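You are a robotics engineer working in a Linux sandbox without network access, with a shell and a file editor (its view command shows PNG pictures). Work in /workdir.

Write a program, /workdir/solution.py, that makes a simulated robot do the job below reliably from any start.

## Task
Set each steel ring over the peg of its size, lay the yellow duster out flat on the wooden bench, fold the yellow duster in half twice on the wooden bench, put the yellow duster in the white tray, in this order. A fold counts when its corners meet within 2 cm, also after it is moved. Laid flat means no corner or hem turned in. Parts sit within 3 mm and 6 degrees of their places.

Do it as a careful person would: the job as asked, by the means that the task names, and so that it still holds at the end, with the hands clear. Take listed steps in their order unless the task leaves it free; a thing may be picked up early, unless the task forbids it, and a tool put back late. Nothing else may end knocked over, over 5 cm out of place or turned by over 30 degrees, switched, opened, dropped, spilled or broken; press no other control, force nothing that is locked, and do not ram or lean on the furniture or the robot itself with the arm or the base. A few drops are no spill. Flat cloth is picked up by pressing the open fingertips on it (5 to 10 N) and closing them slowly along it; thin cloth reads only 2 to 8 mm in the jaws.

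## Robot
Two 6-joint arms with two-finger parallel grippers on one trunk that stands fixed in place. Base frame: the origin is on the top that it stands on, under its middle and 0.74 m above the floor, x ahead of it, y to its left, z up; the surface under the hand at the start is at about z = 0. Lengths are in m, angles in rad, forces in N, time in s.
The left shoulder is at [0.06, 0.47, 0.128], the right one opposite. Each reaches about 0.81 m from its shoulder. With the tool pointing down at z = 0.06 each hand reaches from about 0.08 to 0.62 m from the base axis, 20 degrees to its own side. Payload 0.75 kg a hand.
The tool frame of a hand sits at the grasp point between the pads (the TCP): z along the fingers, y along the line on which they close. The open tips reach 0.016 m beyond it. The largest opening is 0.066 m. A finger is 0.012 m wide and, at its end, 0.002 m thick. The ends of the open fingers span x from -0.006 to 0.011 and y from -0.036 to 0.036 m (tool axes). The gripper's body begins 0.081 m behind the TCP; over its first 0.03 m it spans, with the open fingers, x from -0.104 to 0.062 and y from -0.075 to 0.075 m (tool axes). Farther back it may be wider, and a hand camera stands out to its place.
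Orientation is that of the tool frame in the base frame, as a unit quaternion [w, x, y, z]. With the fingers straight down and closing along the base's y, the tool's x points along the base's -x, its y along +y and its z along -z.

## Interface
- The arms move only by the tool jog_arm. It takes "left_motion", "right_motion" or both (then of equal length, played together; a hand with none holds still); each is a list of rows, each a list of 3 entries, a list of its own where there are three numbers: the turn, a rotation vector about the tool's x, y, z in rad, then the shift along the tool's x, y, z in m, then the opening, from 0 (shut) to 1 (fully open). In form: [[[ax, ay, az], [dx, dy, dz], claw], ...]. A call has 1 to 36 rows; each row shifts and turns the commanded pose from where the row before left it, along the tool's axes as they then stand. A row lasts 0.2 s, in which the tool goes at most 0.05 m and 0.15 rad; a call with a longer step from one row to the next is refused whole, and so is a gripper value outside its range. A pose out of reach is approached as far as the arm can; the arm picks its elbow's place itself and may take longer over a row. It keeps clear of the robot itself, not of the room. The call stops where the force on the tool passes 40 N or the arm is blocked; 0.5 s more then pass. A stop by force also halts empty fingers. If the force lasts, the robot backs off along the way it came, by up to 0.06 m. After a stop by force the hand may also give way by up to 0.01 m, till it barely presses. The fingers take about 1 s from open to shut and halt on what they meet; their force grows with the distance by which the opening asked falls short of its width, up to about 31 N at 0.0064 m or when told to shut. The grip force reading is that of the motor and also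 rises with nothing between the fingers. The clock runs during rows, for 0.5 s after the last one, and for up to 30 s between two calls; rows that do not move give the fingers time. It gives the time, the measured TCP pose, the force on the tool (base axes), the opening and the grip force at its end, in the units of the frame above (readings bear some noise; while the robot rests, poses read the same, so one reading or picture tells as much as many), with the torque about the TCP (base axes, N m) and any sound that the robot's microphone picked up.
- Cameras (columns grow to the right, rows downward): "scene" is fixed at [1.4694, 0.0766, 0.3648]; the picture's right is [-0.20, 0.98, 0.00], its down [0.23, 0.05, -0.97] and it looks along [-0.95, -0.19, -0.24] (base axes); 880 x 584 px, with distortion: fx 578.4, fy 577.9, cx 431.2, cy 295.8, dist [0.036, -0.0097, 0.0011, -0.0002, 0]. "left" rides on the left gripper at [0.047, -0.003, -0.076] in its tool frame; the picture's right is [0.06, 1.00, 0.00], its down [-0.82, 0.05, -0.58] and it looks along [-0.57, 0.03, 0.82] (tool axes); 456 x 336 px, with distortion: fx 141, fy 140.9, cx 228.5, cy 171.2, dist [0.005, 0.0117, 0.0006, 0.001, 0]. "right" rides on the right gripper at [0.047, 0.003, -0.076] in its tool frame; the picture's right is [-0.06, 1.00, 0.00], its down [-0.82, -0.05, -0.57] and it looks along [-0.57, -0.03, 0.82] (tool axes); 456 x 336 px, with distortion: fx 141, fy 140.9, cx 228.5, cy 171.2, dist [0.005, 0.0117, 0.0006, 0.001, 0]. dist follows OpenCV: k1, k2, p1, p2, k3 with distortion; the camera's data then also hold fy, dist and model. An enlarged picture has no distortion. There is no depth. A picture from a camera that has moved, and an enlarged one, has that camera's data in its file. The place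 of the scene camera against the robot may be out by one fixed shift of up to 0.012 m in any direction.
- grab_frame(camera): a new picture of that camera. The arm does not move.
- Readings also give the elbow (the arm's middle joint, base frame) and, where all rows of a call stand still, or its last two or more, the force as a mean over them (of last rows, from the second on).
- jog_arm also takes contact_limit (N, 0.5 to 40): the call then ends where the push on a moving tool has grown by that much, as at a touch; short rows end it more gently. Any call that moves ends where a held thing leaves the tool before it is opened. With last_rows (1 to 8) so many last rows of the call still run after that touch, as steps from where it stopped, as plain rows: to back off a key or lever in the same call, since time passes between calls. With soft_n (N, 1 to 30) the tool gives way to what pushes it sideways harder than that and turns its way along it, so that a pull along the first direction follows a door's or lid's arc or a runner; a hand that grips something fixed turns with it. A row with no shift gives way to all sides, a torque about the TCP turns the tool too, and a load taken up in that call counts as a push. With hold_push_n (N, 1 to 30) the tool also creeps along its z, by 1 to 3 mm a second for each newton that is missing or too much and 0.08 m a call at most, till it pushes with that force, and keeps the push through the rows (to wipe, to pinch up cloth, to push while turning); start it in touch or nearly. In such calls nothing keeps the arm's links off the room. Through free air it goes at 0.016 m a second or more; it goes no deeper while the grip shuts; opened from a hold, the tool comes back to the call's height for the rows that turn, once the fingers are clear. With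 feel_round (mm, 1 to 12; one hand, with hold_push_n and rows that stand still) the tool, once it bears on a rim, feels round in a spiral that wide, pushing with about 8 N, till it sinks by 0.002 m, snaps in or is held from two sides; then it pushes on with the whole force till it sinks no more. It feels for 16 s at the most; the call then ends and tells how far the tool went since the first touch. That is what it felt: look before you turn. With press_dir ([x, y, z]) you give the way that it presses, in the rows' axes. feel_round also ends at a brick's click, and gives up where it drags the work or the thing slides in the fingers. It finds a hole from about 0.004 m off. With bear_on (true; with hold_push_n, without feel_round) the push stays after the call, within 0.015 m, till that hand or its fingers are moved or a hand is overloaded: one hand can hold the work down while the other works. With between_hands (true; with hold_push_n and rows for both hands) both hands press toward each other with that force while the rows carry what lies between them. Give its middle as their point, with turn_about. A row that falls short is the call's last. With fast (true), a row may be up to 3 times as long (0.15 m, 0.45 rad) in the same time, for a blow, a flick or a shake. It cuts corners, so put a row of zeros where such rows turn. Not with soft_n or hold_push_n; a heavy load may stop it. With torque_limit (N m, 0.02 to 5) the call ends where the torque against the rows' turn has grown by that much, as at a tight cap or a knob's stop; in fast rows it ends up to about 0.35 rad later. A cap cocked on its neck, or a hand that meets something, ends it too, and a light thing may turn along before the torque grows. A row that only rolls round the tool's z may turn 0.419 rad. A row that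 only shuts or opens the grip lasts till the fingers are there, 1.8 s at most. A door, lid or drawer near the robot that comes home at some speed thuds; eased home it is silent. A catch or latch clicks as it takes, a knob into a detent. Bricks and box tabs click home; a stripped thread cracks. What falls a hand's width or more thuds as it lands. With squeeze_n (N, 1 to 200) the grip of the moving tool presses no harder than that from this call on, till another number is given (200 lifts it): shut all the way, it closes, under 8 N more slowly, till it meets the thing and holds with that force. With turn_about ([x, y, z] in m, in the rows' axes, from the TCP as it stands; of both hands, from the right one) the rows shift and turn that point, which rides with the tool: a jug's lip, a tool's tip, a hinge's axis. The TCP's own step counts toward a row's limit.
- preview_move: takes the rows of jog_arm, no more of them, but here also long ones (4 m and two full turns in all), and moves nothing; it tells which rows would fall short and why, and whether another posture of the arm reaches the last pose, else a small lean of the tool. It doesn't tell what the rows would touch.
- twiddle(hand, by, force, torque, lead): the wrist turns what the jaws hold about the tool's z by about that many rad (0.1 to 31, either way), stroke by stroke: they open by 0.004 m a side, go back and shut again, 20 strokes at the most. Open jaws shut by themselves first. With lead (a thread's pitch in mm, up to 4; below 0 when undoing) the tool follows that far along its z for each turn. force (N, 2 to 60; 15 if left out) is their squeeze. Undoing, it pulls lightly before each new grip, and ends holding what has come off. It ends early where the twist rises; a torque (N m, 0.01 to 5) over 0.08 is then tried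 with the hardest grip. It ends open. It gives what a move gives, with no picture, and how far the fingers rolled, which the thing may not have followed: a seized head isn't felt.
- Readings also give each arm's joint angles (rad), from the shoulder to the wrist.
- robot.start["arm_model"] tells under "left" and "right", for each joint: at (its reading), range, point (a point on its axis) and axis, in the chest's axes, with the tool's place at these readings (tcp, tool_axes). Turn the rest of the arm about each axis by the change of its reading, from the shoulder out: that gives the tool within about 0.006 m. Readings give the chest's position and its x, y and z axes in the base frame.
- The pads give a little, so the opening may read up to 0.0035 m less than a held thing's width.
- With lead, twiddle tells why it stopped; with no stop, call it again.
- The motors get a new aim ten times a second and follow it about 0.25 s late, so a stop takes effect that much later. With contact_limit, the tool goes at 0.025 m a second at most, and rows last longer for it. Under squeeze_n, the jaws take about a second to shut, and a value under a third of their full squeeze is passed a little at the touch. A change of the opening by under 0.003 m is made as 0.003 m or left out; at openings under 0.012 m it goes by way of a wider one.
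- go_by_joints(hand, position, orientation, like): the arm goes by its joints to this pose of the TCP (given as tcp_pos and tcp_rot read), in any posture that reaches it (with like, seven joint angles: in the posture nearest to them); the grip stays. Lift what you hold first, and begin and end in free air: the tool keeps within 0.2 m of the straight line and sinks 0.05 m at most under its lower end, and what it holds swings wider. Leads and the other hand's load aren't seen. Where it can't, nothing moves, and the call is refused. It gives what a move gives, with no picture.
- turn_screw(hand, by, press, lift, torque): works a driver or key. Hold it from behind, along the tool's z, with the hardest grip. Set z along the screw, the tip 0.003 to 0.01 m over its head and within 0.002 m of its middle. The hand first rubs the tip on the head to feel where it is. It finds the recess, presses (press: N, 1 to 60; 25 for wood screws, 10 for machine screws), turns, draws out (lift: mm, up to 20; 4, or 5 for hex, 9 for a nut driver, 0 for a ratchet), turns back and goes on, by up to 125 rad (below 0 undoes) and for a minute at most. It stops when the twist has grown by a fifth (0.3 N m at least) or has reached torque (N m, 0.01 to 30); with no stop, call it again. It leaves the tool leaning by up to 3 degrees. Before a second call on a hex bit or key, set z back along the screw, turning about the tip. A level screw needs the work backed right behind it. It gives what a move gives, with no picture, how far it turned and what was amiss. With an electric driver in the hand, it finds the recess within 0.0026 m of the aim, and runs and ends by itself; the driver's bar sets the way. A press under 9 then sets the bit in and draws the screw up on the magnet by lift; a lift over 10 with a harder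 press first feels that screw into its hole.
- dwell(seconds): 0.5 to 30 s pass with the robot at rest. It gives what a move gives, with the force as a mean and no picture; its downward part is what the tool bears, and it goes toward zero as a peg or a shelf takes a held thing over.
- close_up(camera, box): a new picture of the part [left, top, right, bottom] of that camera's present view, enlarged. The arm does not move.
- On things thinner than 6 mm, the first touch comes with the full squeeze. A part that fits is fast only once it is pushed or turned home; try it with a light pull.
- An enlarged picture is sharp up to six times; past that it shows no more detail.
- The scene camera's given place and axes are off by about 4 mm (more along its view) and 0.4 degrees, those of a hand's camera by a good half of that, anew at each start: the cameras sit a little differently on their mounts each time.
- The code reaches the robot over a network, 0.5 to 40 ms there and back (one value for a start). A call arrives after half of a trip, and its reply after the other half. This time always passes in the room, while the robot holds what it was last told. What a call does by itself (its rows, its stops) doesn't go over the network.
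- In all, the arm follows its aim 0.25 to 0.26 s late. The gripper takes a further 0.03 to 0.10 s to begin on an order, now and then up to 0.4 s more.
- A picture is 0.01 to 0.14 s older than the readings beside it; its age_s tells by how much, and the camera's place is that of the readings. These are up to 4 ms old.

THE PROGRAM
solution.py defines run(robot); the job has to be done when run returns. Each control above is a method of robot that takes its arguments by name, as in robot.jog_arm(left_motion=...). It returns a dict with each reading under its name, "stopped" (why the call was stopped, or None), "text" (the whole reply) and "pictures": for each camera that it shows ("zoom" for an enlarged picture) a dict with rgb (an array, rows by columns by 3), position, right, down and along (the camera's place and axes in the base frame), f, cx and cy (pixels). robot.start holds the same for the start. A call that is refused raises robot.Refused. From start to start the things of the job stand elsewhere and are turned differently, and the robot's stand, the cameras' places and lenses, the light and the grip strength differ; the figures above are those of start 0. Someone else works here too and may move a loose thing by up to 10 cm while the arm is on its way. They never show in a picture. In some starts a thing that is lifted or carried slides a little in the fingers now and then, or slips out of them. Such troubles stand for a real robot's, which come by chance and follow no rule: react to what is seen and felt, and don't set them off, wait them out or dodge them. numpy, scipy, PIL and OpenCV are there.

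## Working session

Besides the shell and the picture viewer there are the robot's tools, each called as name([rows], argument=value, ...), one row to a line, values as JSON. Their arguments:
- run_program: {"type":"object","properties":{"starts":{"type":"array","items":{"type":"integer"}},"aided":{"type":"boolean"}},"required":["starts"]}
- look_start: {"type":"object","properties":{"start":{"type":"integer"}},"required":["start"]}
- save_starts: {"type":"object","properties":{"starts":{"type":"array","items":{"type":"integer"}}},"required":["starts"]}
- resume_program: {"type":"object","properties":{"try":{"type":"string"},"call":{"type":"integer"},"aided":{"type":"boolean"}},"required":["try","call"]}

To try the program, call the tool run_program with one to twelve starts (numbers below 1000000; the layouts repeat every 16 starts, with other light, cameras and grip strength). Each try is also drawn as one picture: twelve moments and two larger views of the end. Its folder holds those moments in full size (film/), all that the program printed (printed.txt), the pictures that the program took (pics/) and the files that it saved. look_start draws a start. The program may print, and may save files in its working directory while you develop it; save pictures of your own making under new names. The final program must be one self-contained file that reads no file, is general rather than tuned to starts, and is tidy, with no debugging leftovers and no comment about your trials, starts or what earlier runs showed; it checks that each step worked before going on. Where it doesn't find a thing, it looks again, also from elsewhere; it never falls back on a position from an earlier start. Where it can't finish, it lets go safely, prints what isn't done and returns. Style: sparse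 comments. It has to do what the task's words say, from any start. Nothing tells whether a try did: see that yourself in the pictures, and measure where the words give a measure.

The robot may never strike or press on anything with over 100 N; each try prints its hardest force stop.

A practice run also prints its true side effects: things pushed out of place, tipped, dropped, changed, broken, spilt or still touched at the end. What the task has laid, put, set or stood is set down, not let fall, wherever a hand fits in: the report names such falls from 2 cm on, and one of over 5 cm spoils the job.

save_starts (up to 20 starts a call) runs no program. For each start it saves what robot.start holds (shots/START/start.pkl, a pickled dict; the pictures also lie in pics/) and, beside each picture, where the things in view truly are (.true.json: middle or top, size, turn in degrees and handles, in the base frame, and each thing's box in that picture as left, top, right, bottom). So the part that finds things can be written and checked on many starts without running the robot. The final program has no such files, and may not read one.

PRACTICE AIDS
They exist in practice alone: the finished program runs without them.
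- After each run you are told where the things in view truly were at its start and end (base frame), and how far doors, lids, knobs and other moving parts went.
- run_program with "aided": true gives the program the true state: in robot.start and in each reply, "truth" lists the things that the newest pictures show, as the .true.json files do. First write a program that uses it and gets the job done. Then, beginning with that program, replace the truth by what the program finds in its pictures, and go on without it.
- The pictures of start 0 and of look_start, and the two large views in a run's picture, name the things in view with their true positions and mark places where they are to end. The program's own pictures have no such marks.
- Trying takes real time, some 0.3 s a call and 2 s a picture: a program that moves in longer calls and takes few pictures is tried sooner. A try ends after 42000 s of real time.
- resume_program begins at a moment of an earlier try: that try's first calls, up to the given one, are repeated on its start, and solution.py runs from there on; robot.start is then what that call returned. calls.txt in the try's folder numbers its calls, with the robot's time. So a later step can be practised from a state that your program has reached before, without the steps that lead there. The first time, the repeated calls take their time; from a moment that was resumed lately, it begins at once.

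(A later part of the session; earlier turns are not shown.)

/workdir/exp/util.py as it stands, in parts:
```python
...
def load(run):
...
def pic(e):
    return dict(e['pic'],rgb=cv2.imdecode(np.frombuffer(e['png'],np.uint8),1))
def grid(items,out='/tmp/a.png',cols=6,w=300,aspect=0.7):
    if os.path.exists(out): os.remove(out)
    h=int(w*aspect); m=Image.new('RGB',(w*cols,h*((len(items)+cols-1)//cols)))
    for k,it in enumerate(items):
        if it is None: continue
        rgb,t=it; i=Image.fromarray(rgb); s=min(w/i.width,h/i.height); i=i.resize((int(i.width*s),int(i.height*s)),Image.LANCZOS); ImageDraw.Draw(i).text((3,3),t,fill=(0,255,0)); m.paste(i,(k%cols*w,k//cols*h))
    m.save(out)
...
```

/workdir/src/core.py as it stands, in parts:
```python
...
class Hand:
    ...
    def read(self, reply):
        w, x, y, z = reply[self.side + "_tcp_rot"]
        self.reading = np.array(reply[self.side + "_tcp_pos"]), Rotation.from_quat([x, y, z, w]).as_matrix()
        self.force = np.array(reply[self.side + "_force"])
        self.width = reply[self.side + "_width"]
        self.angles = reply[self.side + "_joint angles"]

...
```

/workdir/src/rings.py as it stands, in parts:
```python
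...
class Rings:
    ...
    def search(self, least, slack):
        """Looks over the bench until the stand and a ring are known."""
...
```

View /tmp/a.png

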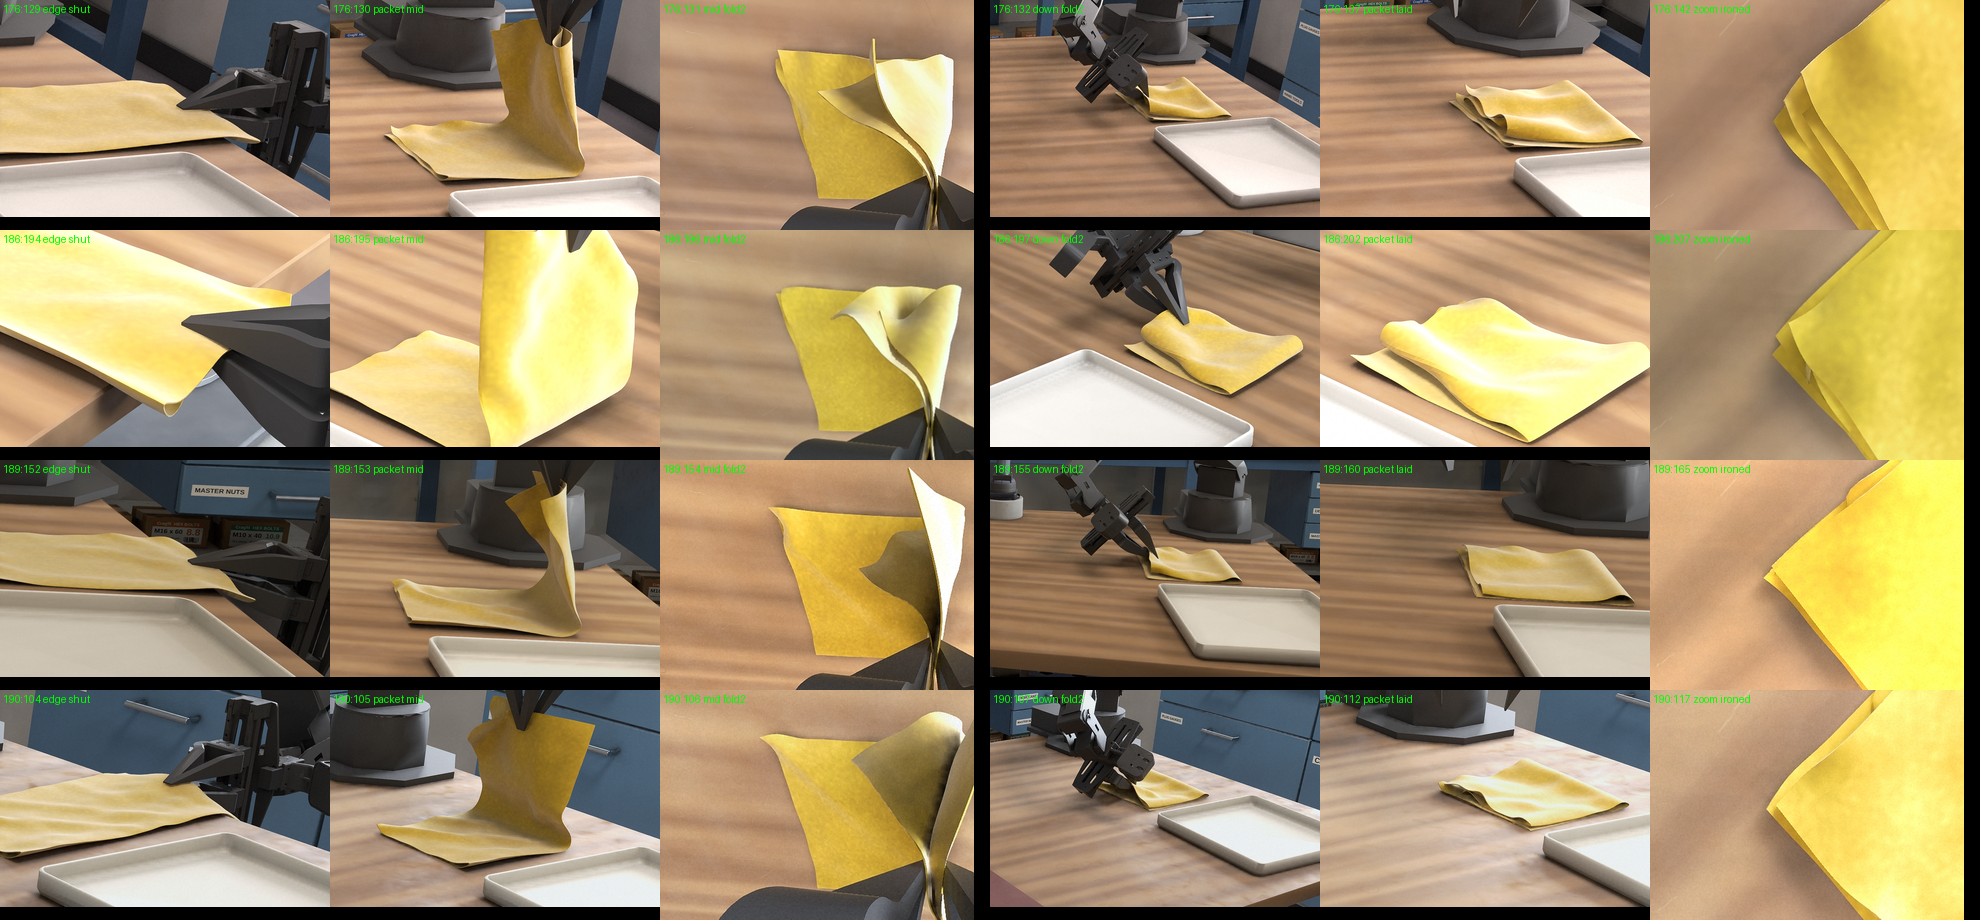

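View /tmp/b.png

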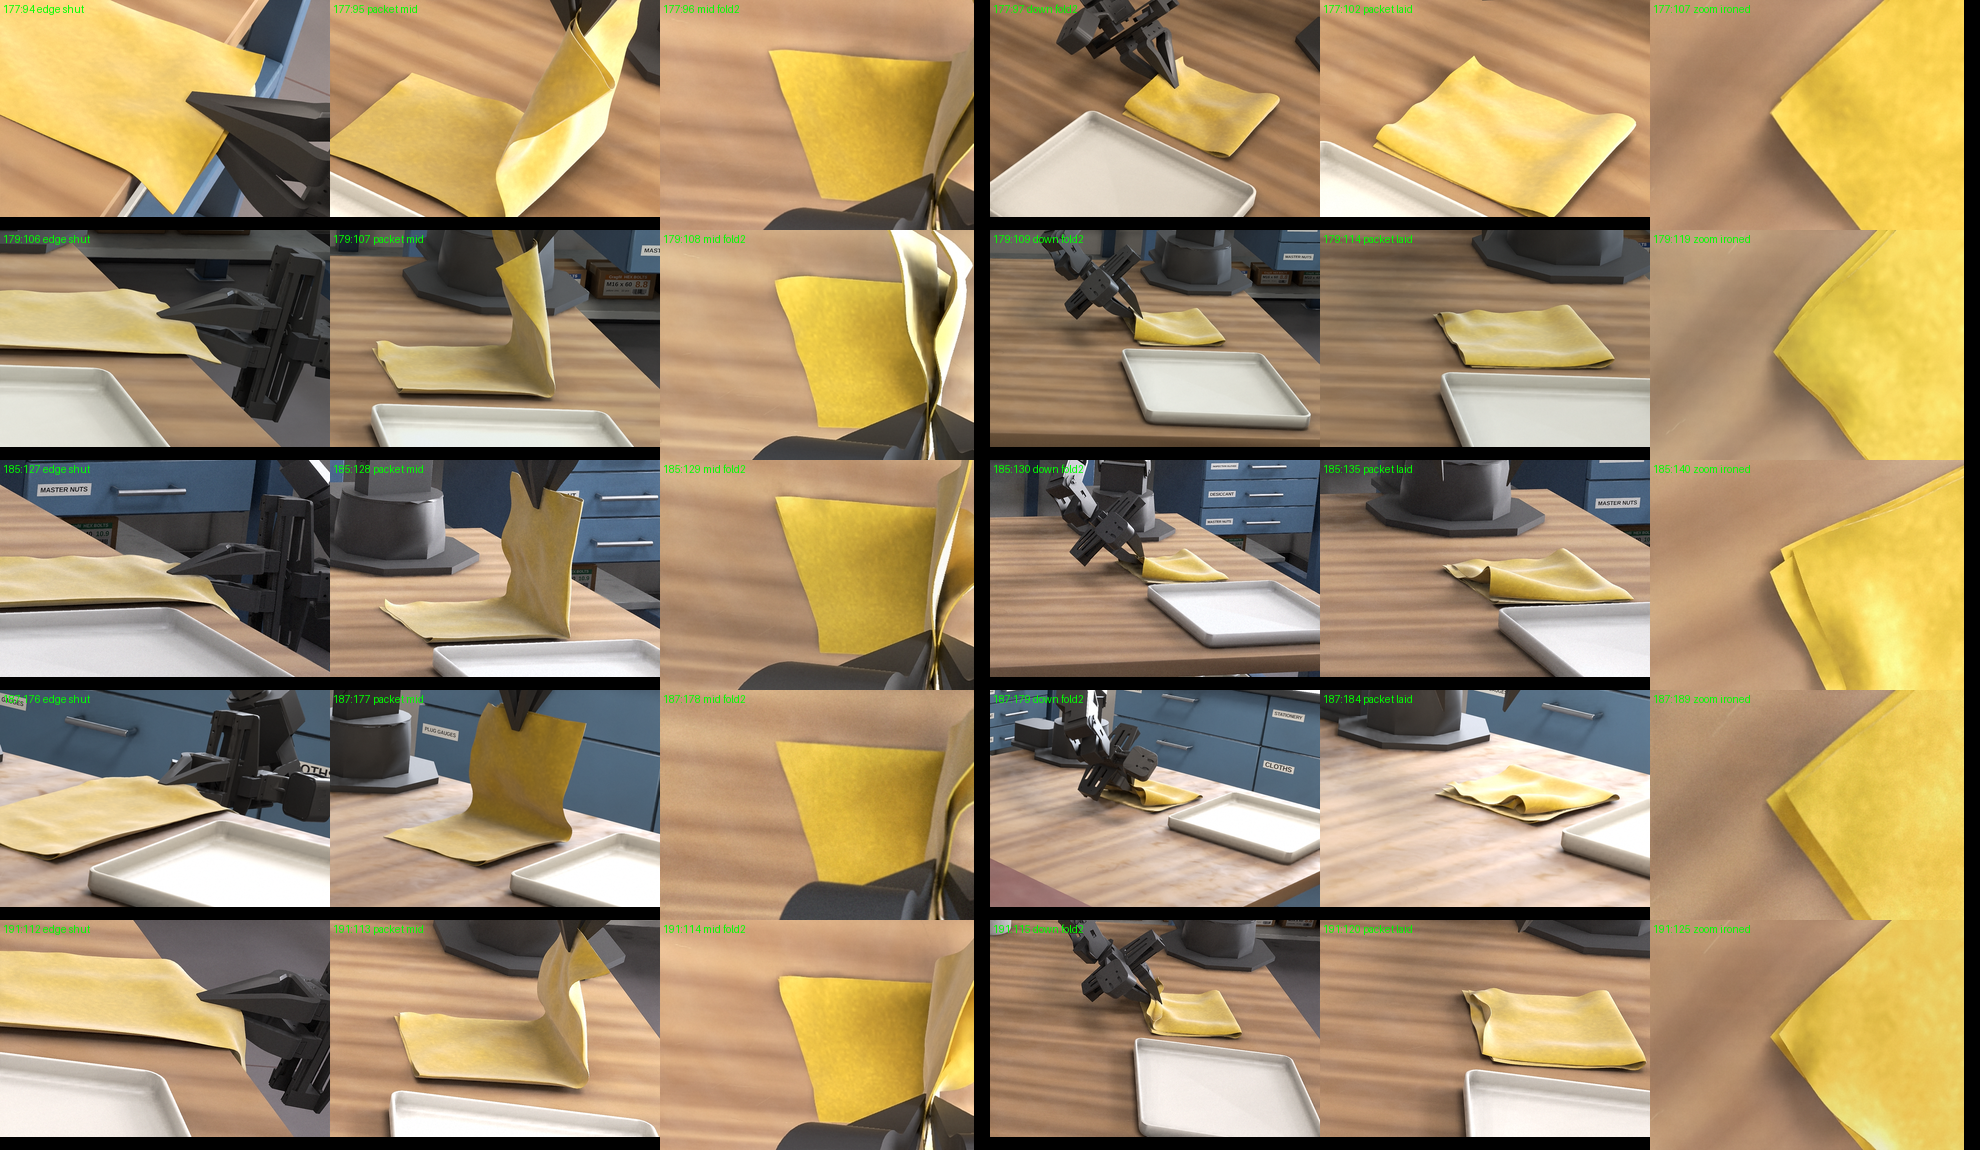

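```bash
cd /workdir && for s in 176 177 178 179 184 185 186 187 189 190 191; do echo "== $s $(grep '^V' runs/031_start$s/log.txt | sed "s/'//g; s/, aside.*//")"; grep -E "^(EDGE|GAP|JAWS (round|shut))" runs/031_start$s/log.txt | python3 -c "
import sys,re,ast,numpy as np
for l in sys.stdin:
    if l.startswith('JAWS'):
        c=np.array(ast.literal_eval(re.search(r'own (\[\[.*\]\])',l).group(1))); c=c[np.argsort(-c[:,1])]
        print('  ',re.sub(r'own.*','',l[5:].strip()).replace('tips-point',''),c[:2].tolist(),c[2:,1])
    else: print(l.strip()[:11].replace(' hea',''),end=' ')
"; done
```

```text
== 176 V {jut: 0.018, roll: -1.55
EDGE 0.5484 GAP 327 GAP -1d    round  [-2.   0.9 -6.1] roll -1.547 w 55.8 F [ 3.4  4.8 -5.1]  [[275, 571, -11], [281, 558, -15]] [286 275]
   shut  [ 0.1 -0.2  0.5] roll -1.55 w 1.8 F [ 3.5  4.6 -1.3]  [[276, 574, -3], [282, 564, -12]] [286 275]
== 177 V {jut: 0.022, roll: -1.7
EDGE 0.5469 GAP 329 GAP 1di    round  [-0.9  6.9 -3. ] roll -1.702 w 56.2 F [ 3.8  4.3 -6.2]  [[285, 573, -3], [288, 560, -24]] [285 278]
   shut  [-0.1  2.6  4. ] roll -1.699 w 1.8 F [ 1.7  3.2 -0.1]  [[292, 574, -15], [287, 572, 8]] [285 278]
== 178 V {jut: 0.026, roll: -1.55
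EDGE 0.5505 GAP 335 GAP 0di    round  [ 0.1  2.3 -2.1] roll -1.545 w 55.4 F [ 3.9  4.7 -5.8]  [[288, 573, -2], [288, 551, -25]] [287 281]
   shut  [  0.2   1.6 -11.8] roll -1.5 w 27.0 F [  2.9   0.3 -20.8]  [[289, 576, -17], [290, 548, -34]] [300 294]
GAP -15 GAP -1d    round  [-1.   1.3 -2.6] roll -1.55 w 56.2 F [ 3.3  5.  -6.2]  [[290, 569, 6], [306, 557, -23]] [288 282]
   shut  [ -0.6   0.7 -11.8] roll -1.506 w 25.9 F [  5.1   3.5 -27.8]  [[295, 571, 22], [300, 559, -10]] [291 285]
GAP -3d    round  [-0.6  2.5 -1.1] roll -1.557 w 56.2 F [ 4.   3.8 -5.5]  [[290, 574, 4], [306, 564, -22]] [291 285]
   shut  [ -0.9   1.6 -11.7] roll -1.507 w 25.9 F [  3.4   2.8 -26.7]  [[292, 575, 14], [300, 559, -14]] [291 285]
EDGE 0.5505 GAP 337 GAP 2di    round  [ 0.4  1.4 -1.3] roll -1.546 w 56.2 F [ 2.8  3.6 -4.6]  [[295, 573, -20], [293, 570, -16]] [285 280]
   shut  [  0.3   0.7 -11.6] roll -1.502 w 26.3 F [  3.5   0.6 -28.5]  [[295, 580, -11], [293, 575, -8]] [285 280]
== 179 V {jut: 0.018, roll: -1.7
EDGE 0.5473 GAP 325 GAP -1d    round  [ 0.6  7.2 -2.5] roll -1.696 w 56.1 F [ 2.7  4.3 -5.9]  [[275, 570, 15], [284, 569, 11]] [278 276]
   shut  [  0.9   4.5 -14.5] roll -1.64 w 26.1 F [  9.    7.8 -33.5]  [[275, 573, 0], [282, 571, -2]] [280 277]
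GAP -4d    round  [ 1.1  8.3 -3.3] roll -1.693 w 56.1 F [ 3.1  3.5 -6.2]  [[275, 574, 0], [280, 571, -2]] [281 278]
   shut  [2.3 5.9 3. ] roll -1.693 w 2.1 F [ 2.4  3.7 -0.3]  [[276, 574, 1], [280, 572, 0]] [281 278]
== 184 V {jut: 0.022, roll: -1.55
EDGE 0.5515 GAP 332 GAP 2di    round  [-2.6  1.9 -3.7] roll -1.549 w 55.9 F [ 2.3  3.8 -4.7]  [[286, 572, -15], [279, 571, -2]] [282 280]
== 185 V {jut: 0.026, roll: -1.7
EDGE 0.6457 GAP 379 GAP 3di    round  [1.6 8.5 2.8] roll -1.645 w 55.8 F [0.4 1.6 1.7]  [[276, 677, -5], [279, 672, -5]] [385 378]
   shut  [1.5 3.2 2.8] roll -1.639 w 1.7 F [4.  7.3 0.3]  [[278, 678, -2], [282, 673, -2]] [385 378]
== 186 V {jut: 0.018, roll: -1.55
EDGE 0.5482 GAP 332 GAP -2d    round  [-0.8  1.8 -2.6] roll -1.553 w 55.8 F [ 3.6  4.9 -6.1]  [[278, 565, 3], [279, 563, -25]] [289 271]
   shut  [ -0.6   1.2 -13.6] roll -1.503 w 26.3 F [  6.5   4.3 -24.5]  [[278, 565, 4], [279, 565, -24]] [289 271]
GAP -2d    round  [ 0.4  2.  -2.3] roll -1.549 w 55.8 F [ 4.5  5.4 -5.7]  [[278, 565, 1], [279, 559, -27]] [289 272]
   shut  [  0.2   1.1 -13.9] roll -1.498 w 27.0 F [  2.4   0.5 -20.8]  [[276, 571, -17], [282, 556, -41]] [306 290]
EDGE 0.5483 GAP 326 GAP -3d    round  [-0.4  2.2 -1. ] roll -1.554 w 55.6 F [ 2.7  5.8 -5.6]  [[284, 575, 3], [285, 563, -14]] [281 274]
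   shut  [0.3 2.5 6.2] roll -1.552 w 1.8 F [ 3.4  4.9 -5.2]  [[284, 572, 11], [287, 567, -9]] [281 274]
== 187 V {jut: 0.022, roll: -1.7
EDGE 0.5495 GAP 337 GAP -1d    round  [-1.1  8.5  0.2] roll -1.7 w 56.0 F [ 3.8  4.3 -6.7]  [[281, 568, -7], [289, 563, -28]] [290 275]
   shut  [-1.7  3.5  6.1] roll -1.695 w 1.7 F [ 2.1  3.7 -5.8]  [[292, 570, -22], [282, 568, -4]] [290 275]
EDGE 0.5496 GAP 329 GAP -2d    round  [0.4 6.8 1.9] roll -1.698 w 56.0 F [ 3.8  5.6 -6. ]  [[278, 569, -16], [284, 566, -23]] [283 280]
   shut  [-0.   2.   6.8] roll -1.696 w 2.0 F [3.5 4.6 0.5]  [[281, 574, -9], [287, 574, -12]] [283 279]
== 189 V {jut: 0.018, roll: -1.7
EDGE 0.5463 GAP 323 GAP 0di    round  [ 2.2  6.7 -2.7] roll -1.699 w 55.7 F [ 2.9  3.6 -5.7]  [[278, 570, -12], [276, 567, -2]] [278 275]
   shut  [1.8 2.8 3. ] roll -1.699 w 1.9 F [ 2.7  4.4 -0.4]  [[279, 573, -7], [277, 568, 1]] [278 275]
== 190 V {jut: 0.022, roll: -1.55
EDGE 0.5494 GAP 330 GAP 1di    round  [ 3.   3.2 -1.4] roll -1.547 w 56.1 F [ 4.1  4.8 -5.3]  [[274, 570, -10], [281, 566, -21]] [283 279]
   shut  [4.4 2.6 4.9] roll -1.544 w 8.7 F [ 1.9  2.5 -4.7]  [[285, 577, -8], [277, 574, -1]] [284 279]
== 191 V {jut: 0.026, roll: -1.7
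EDGE 0.5472 GAP 327 GAP 3di    round  [-0.4  5.7 -1.1] roll -1.699 w 55.7 F [ 3.9  4.7 -6.8]  [[282, 569, -22], [286, 562, -23]] [286 282]
   shut  [-1.   2.   5.1] roll -1.694 w 1.9 F [ 4.5  4.1 -5.1]  [[282, 574, -16], [294, 564, -21]] [288 284]
```

```bash
cd /workdir && python3 - <<'E'
exec(open('exp/util.py').read().split("if __name__")[0])
import re
items=[]
for s in (178,179,186,187,190,177):
    L=load(f'031_start{s}')
    k=min(i for i,e in enumerate(L) if e['tag']=='jaws before')
    row=[(pic(e)['rgb'],f"{s}:{e['n']} {e['tag']}") for e in L[k:] if re.search('^(edge|jaws) (before|round|shut)',e['tag'])][:6]
    items+=row+[None]*(6-len(row))
grid(items,cols=6,w=330)
E
```

```text
(no output)
```

View /tmp/a.png

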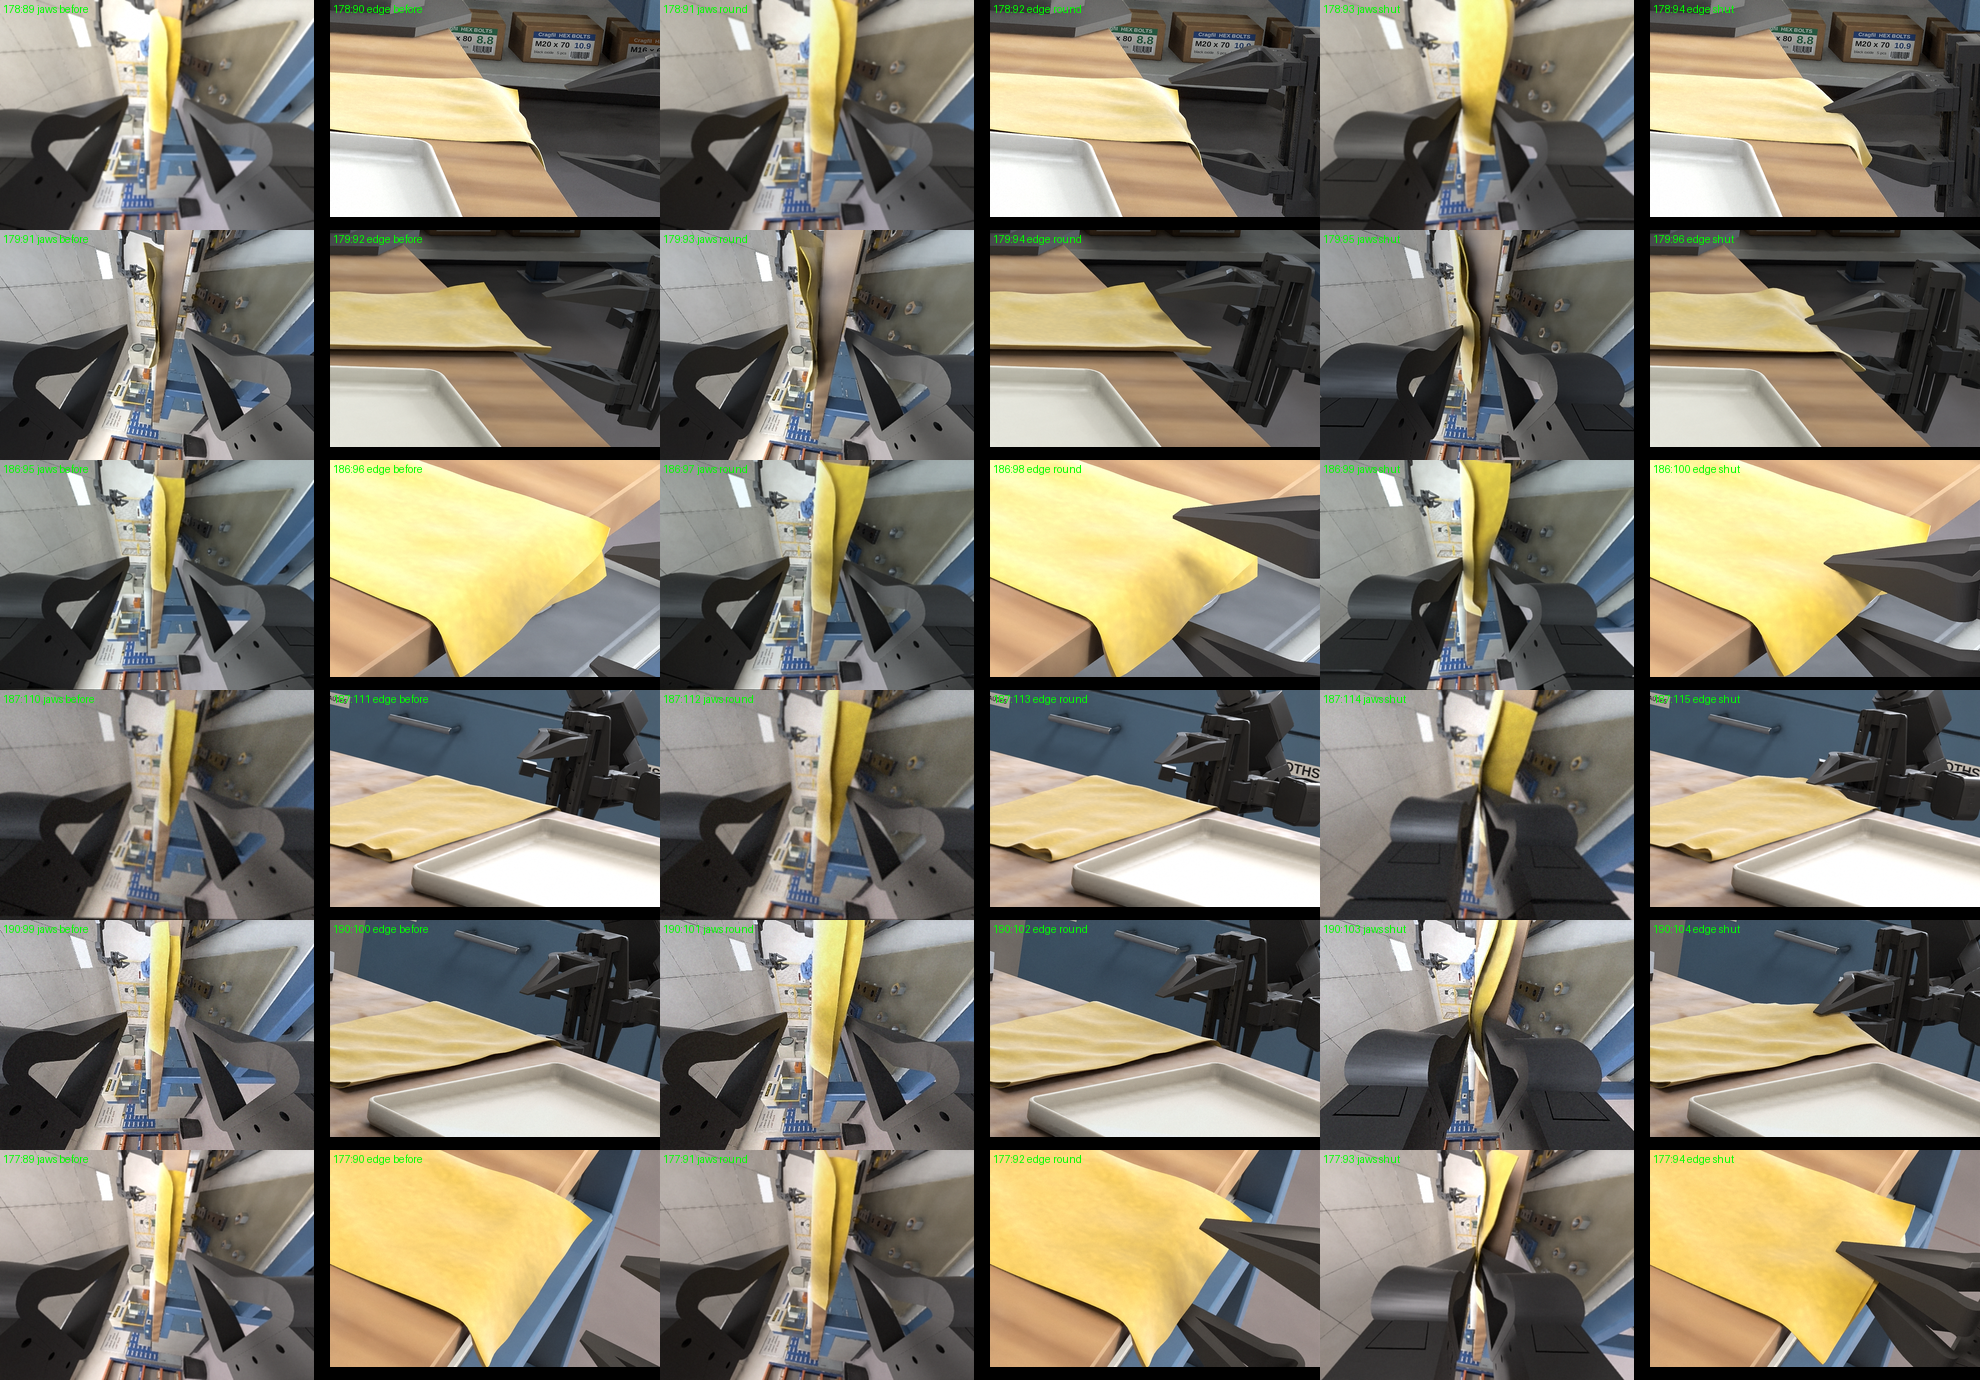

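```bash
cd /workdir; wc -l src/*.py; cat build.sh; cat exp/m1.py; cat src/main.py
```

```text
   689 src/cloth.py
   372 src/cloth_v2.py
   451 src/cloth_v3.py
   483 src/cloth_v4.py
   514 src/cloth_v5.py
   554 src/cloth_v6.py
   570 src/cloth_v7.py
   638 src/cloth_v8.py
   687 src/cloth_v9.py
   353 src/core.py
   152 src/core_old.py
   273 src/core_v1.py
   324 src/core_v5.py
   353 src/core_v8.py
   353 src/core_v9.py
   128 src/dev.py
   150 src/dev_v6.py
   131 src/dev_v7.py
   114 src/dev_v8.py
   128 src/dev_v9.py
    16 src/main.py
   375 src/rings.py
   312 src/rings_v1.py
   369 src/rings_v7.py
   370 src/rings_v8.py
   375 src/rings_v9.py
   300 src/see.py
   151 src/see_old.py
   291 src/see_v1.py
   205 src/sheet.py
   175 src/sheet_v7.py
   193 src/sheet_v8.py
   205 src/sheet_v9.py
 10754 total
#!/bin/sh
# build.sh MAIN
cd /workdir && cat src/core.py src/dev.py src/see.py src/sheet.py src/rings.py src/cloth.py $1 > solution.py

ORDER = [176, 177, 178, 179, 184, 185, 186, 187, 188, 189, 190, 191]
def variant():
    i = ORDER.index(START) if START in ORDER else 0
    V.update(jut=(0.018, 0.022, 0.026)[i % 3], roll=(-1.55, -1.7)[i % 2], aside=0.072, down2=('level', 'level', 'axial', 'level')[(i + i // 4) % 4],
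             land=(0.014, 0.018)[i // 2 % 2], direct=(0, 0, 0, 0.035)[i % 4], slack=2, leeway=0.04)
    log('V', V)
def run(robot):
    body = Body(robot); DEV['truth'] = robot.start.get('truth'); DEV['limit'] = 88 * 60
    rings = Rings(body); variant()
    try:
        DEV['simlimit'] = 450
        try: rings.run()
        except Exception: log(traceback.format_exc()); print(traceback.format_exc()[-150:])
        DEV['simlimit'] = 1e9
        log('SEATED', rings.seated, DEV['t'], 'OFF', None if dev_peg(30) is None or rings.stand is None else rings.stand.place[:3] - dev_peg(30))
        duster = Duster(body, rings.survey, rings.stand.place if rings.stand else np.array([0.41, -0.3]))
        duster.run(); log('DONE', duster.done, DEV['t'])
    except SystemExit: pass
    except Exception: log(traceback.format_exc()); print(traceback.format_exc()[-150:])


def run(robot):
    body = Body(robot)
    rings = Rings(body)
    rings.run()
    undone = [f"the {bore} mm ring is not on its peg" for bore in rings.missing()]
    duster = rings.stand and Duster(body, rings.survey, rings.stand.place)
    if duster:
        duster.run()
    if not (duster and duster.done):
        undone.append("the duster does not lie folded in the tray")
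    for hand in body.hands:
        with suppress(Trouble):
            body.travel({hand: hand.rest})
    print("Not done: " + "; ".join(undone) if undone else "The job is done.")
```

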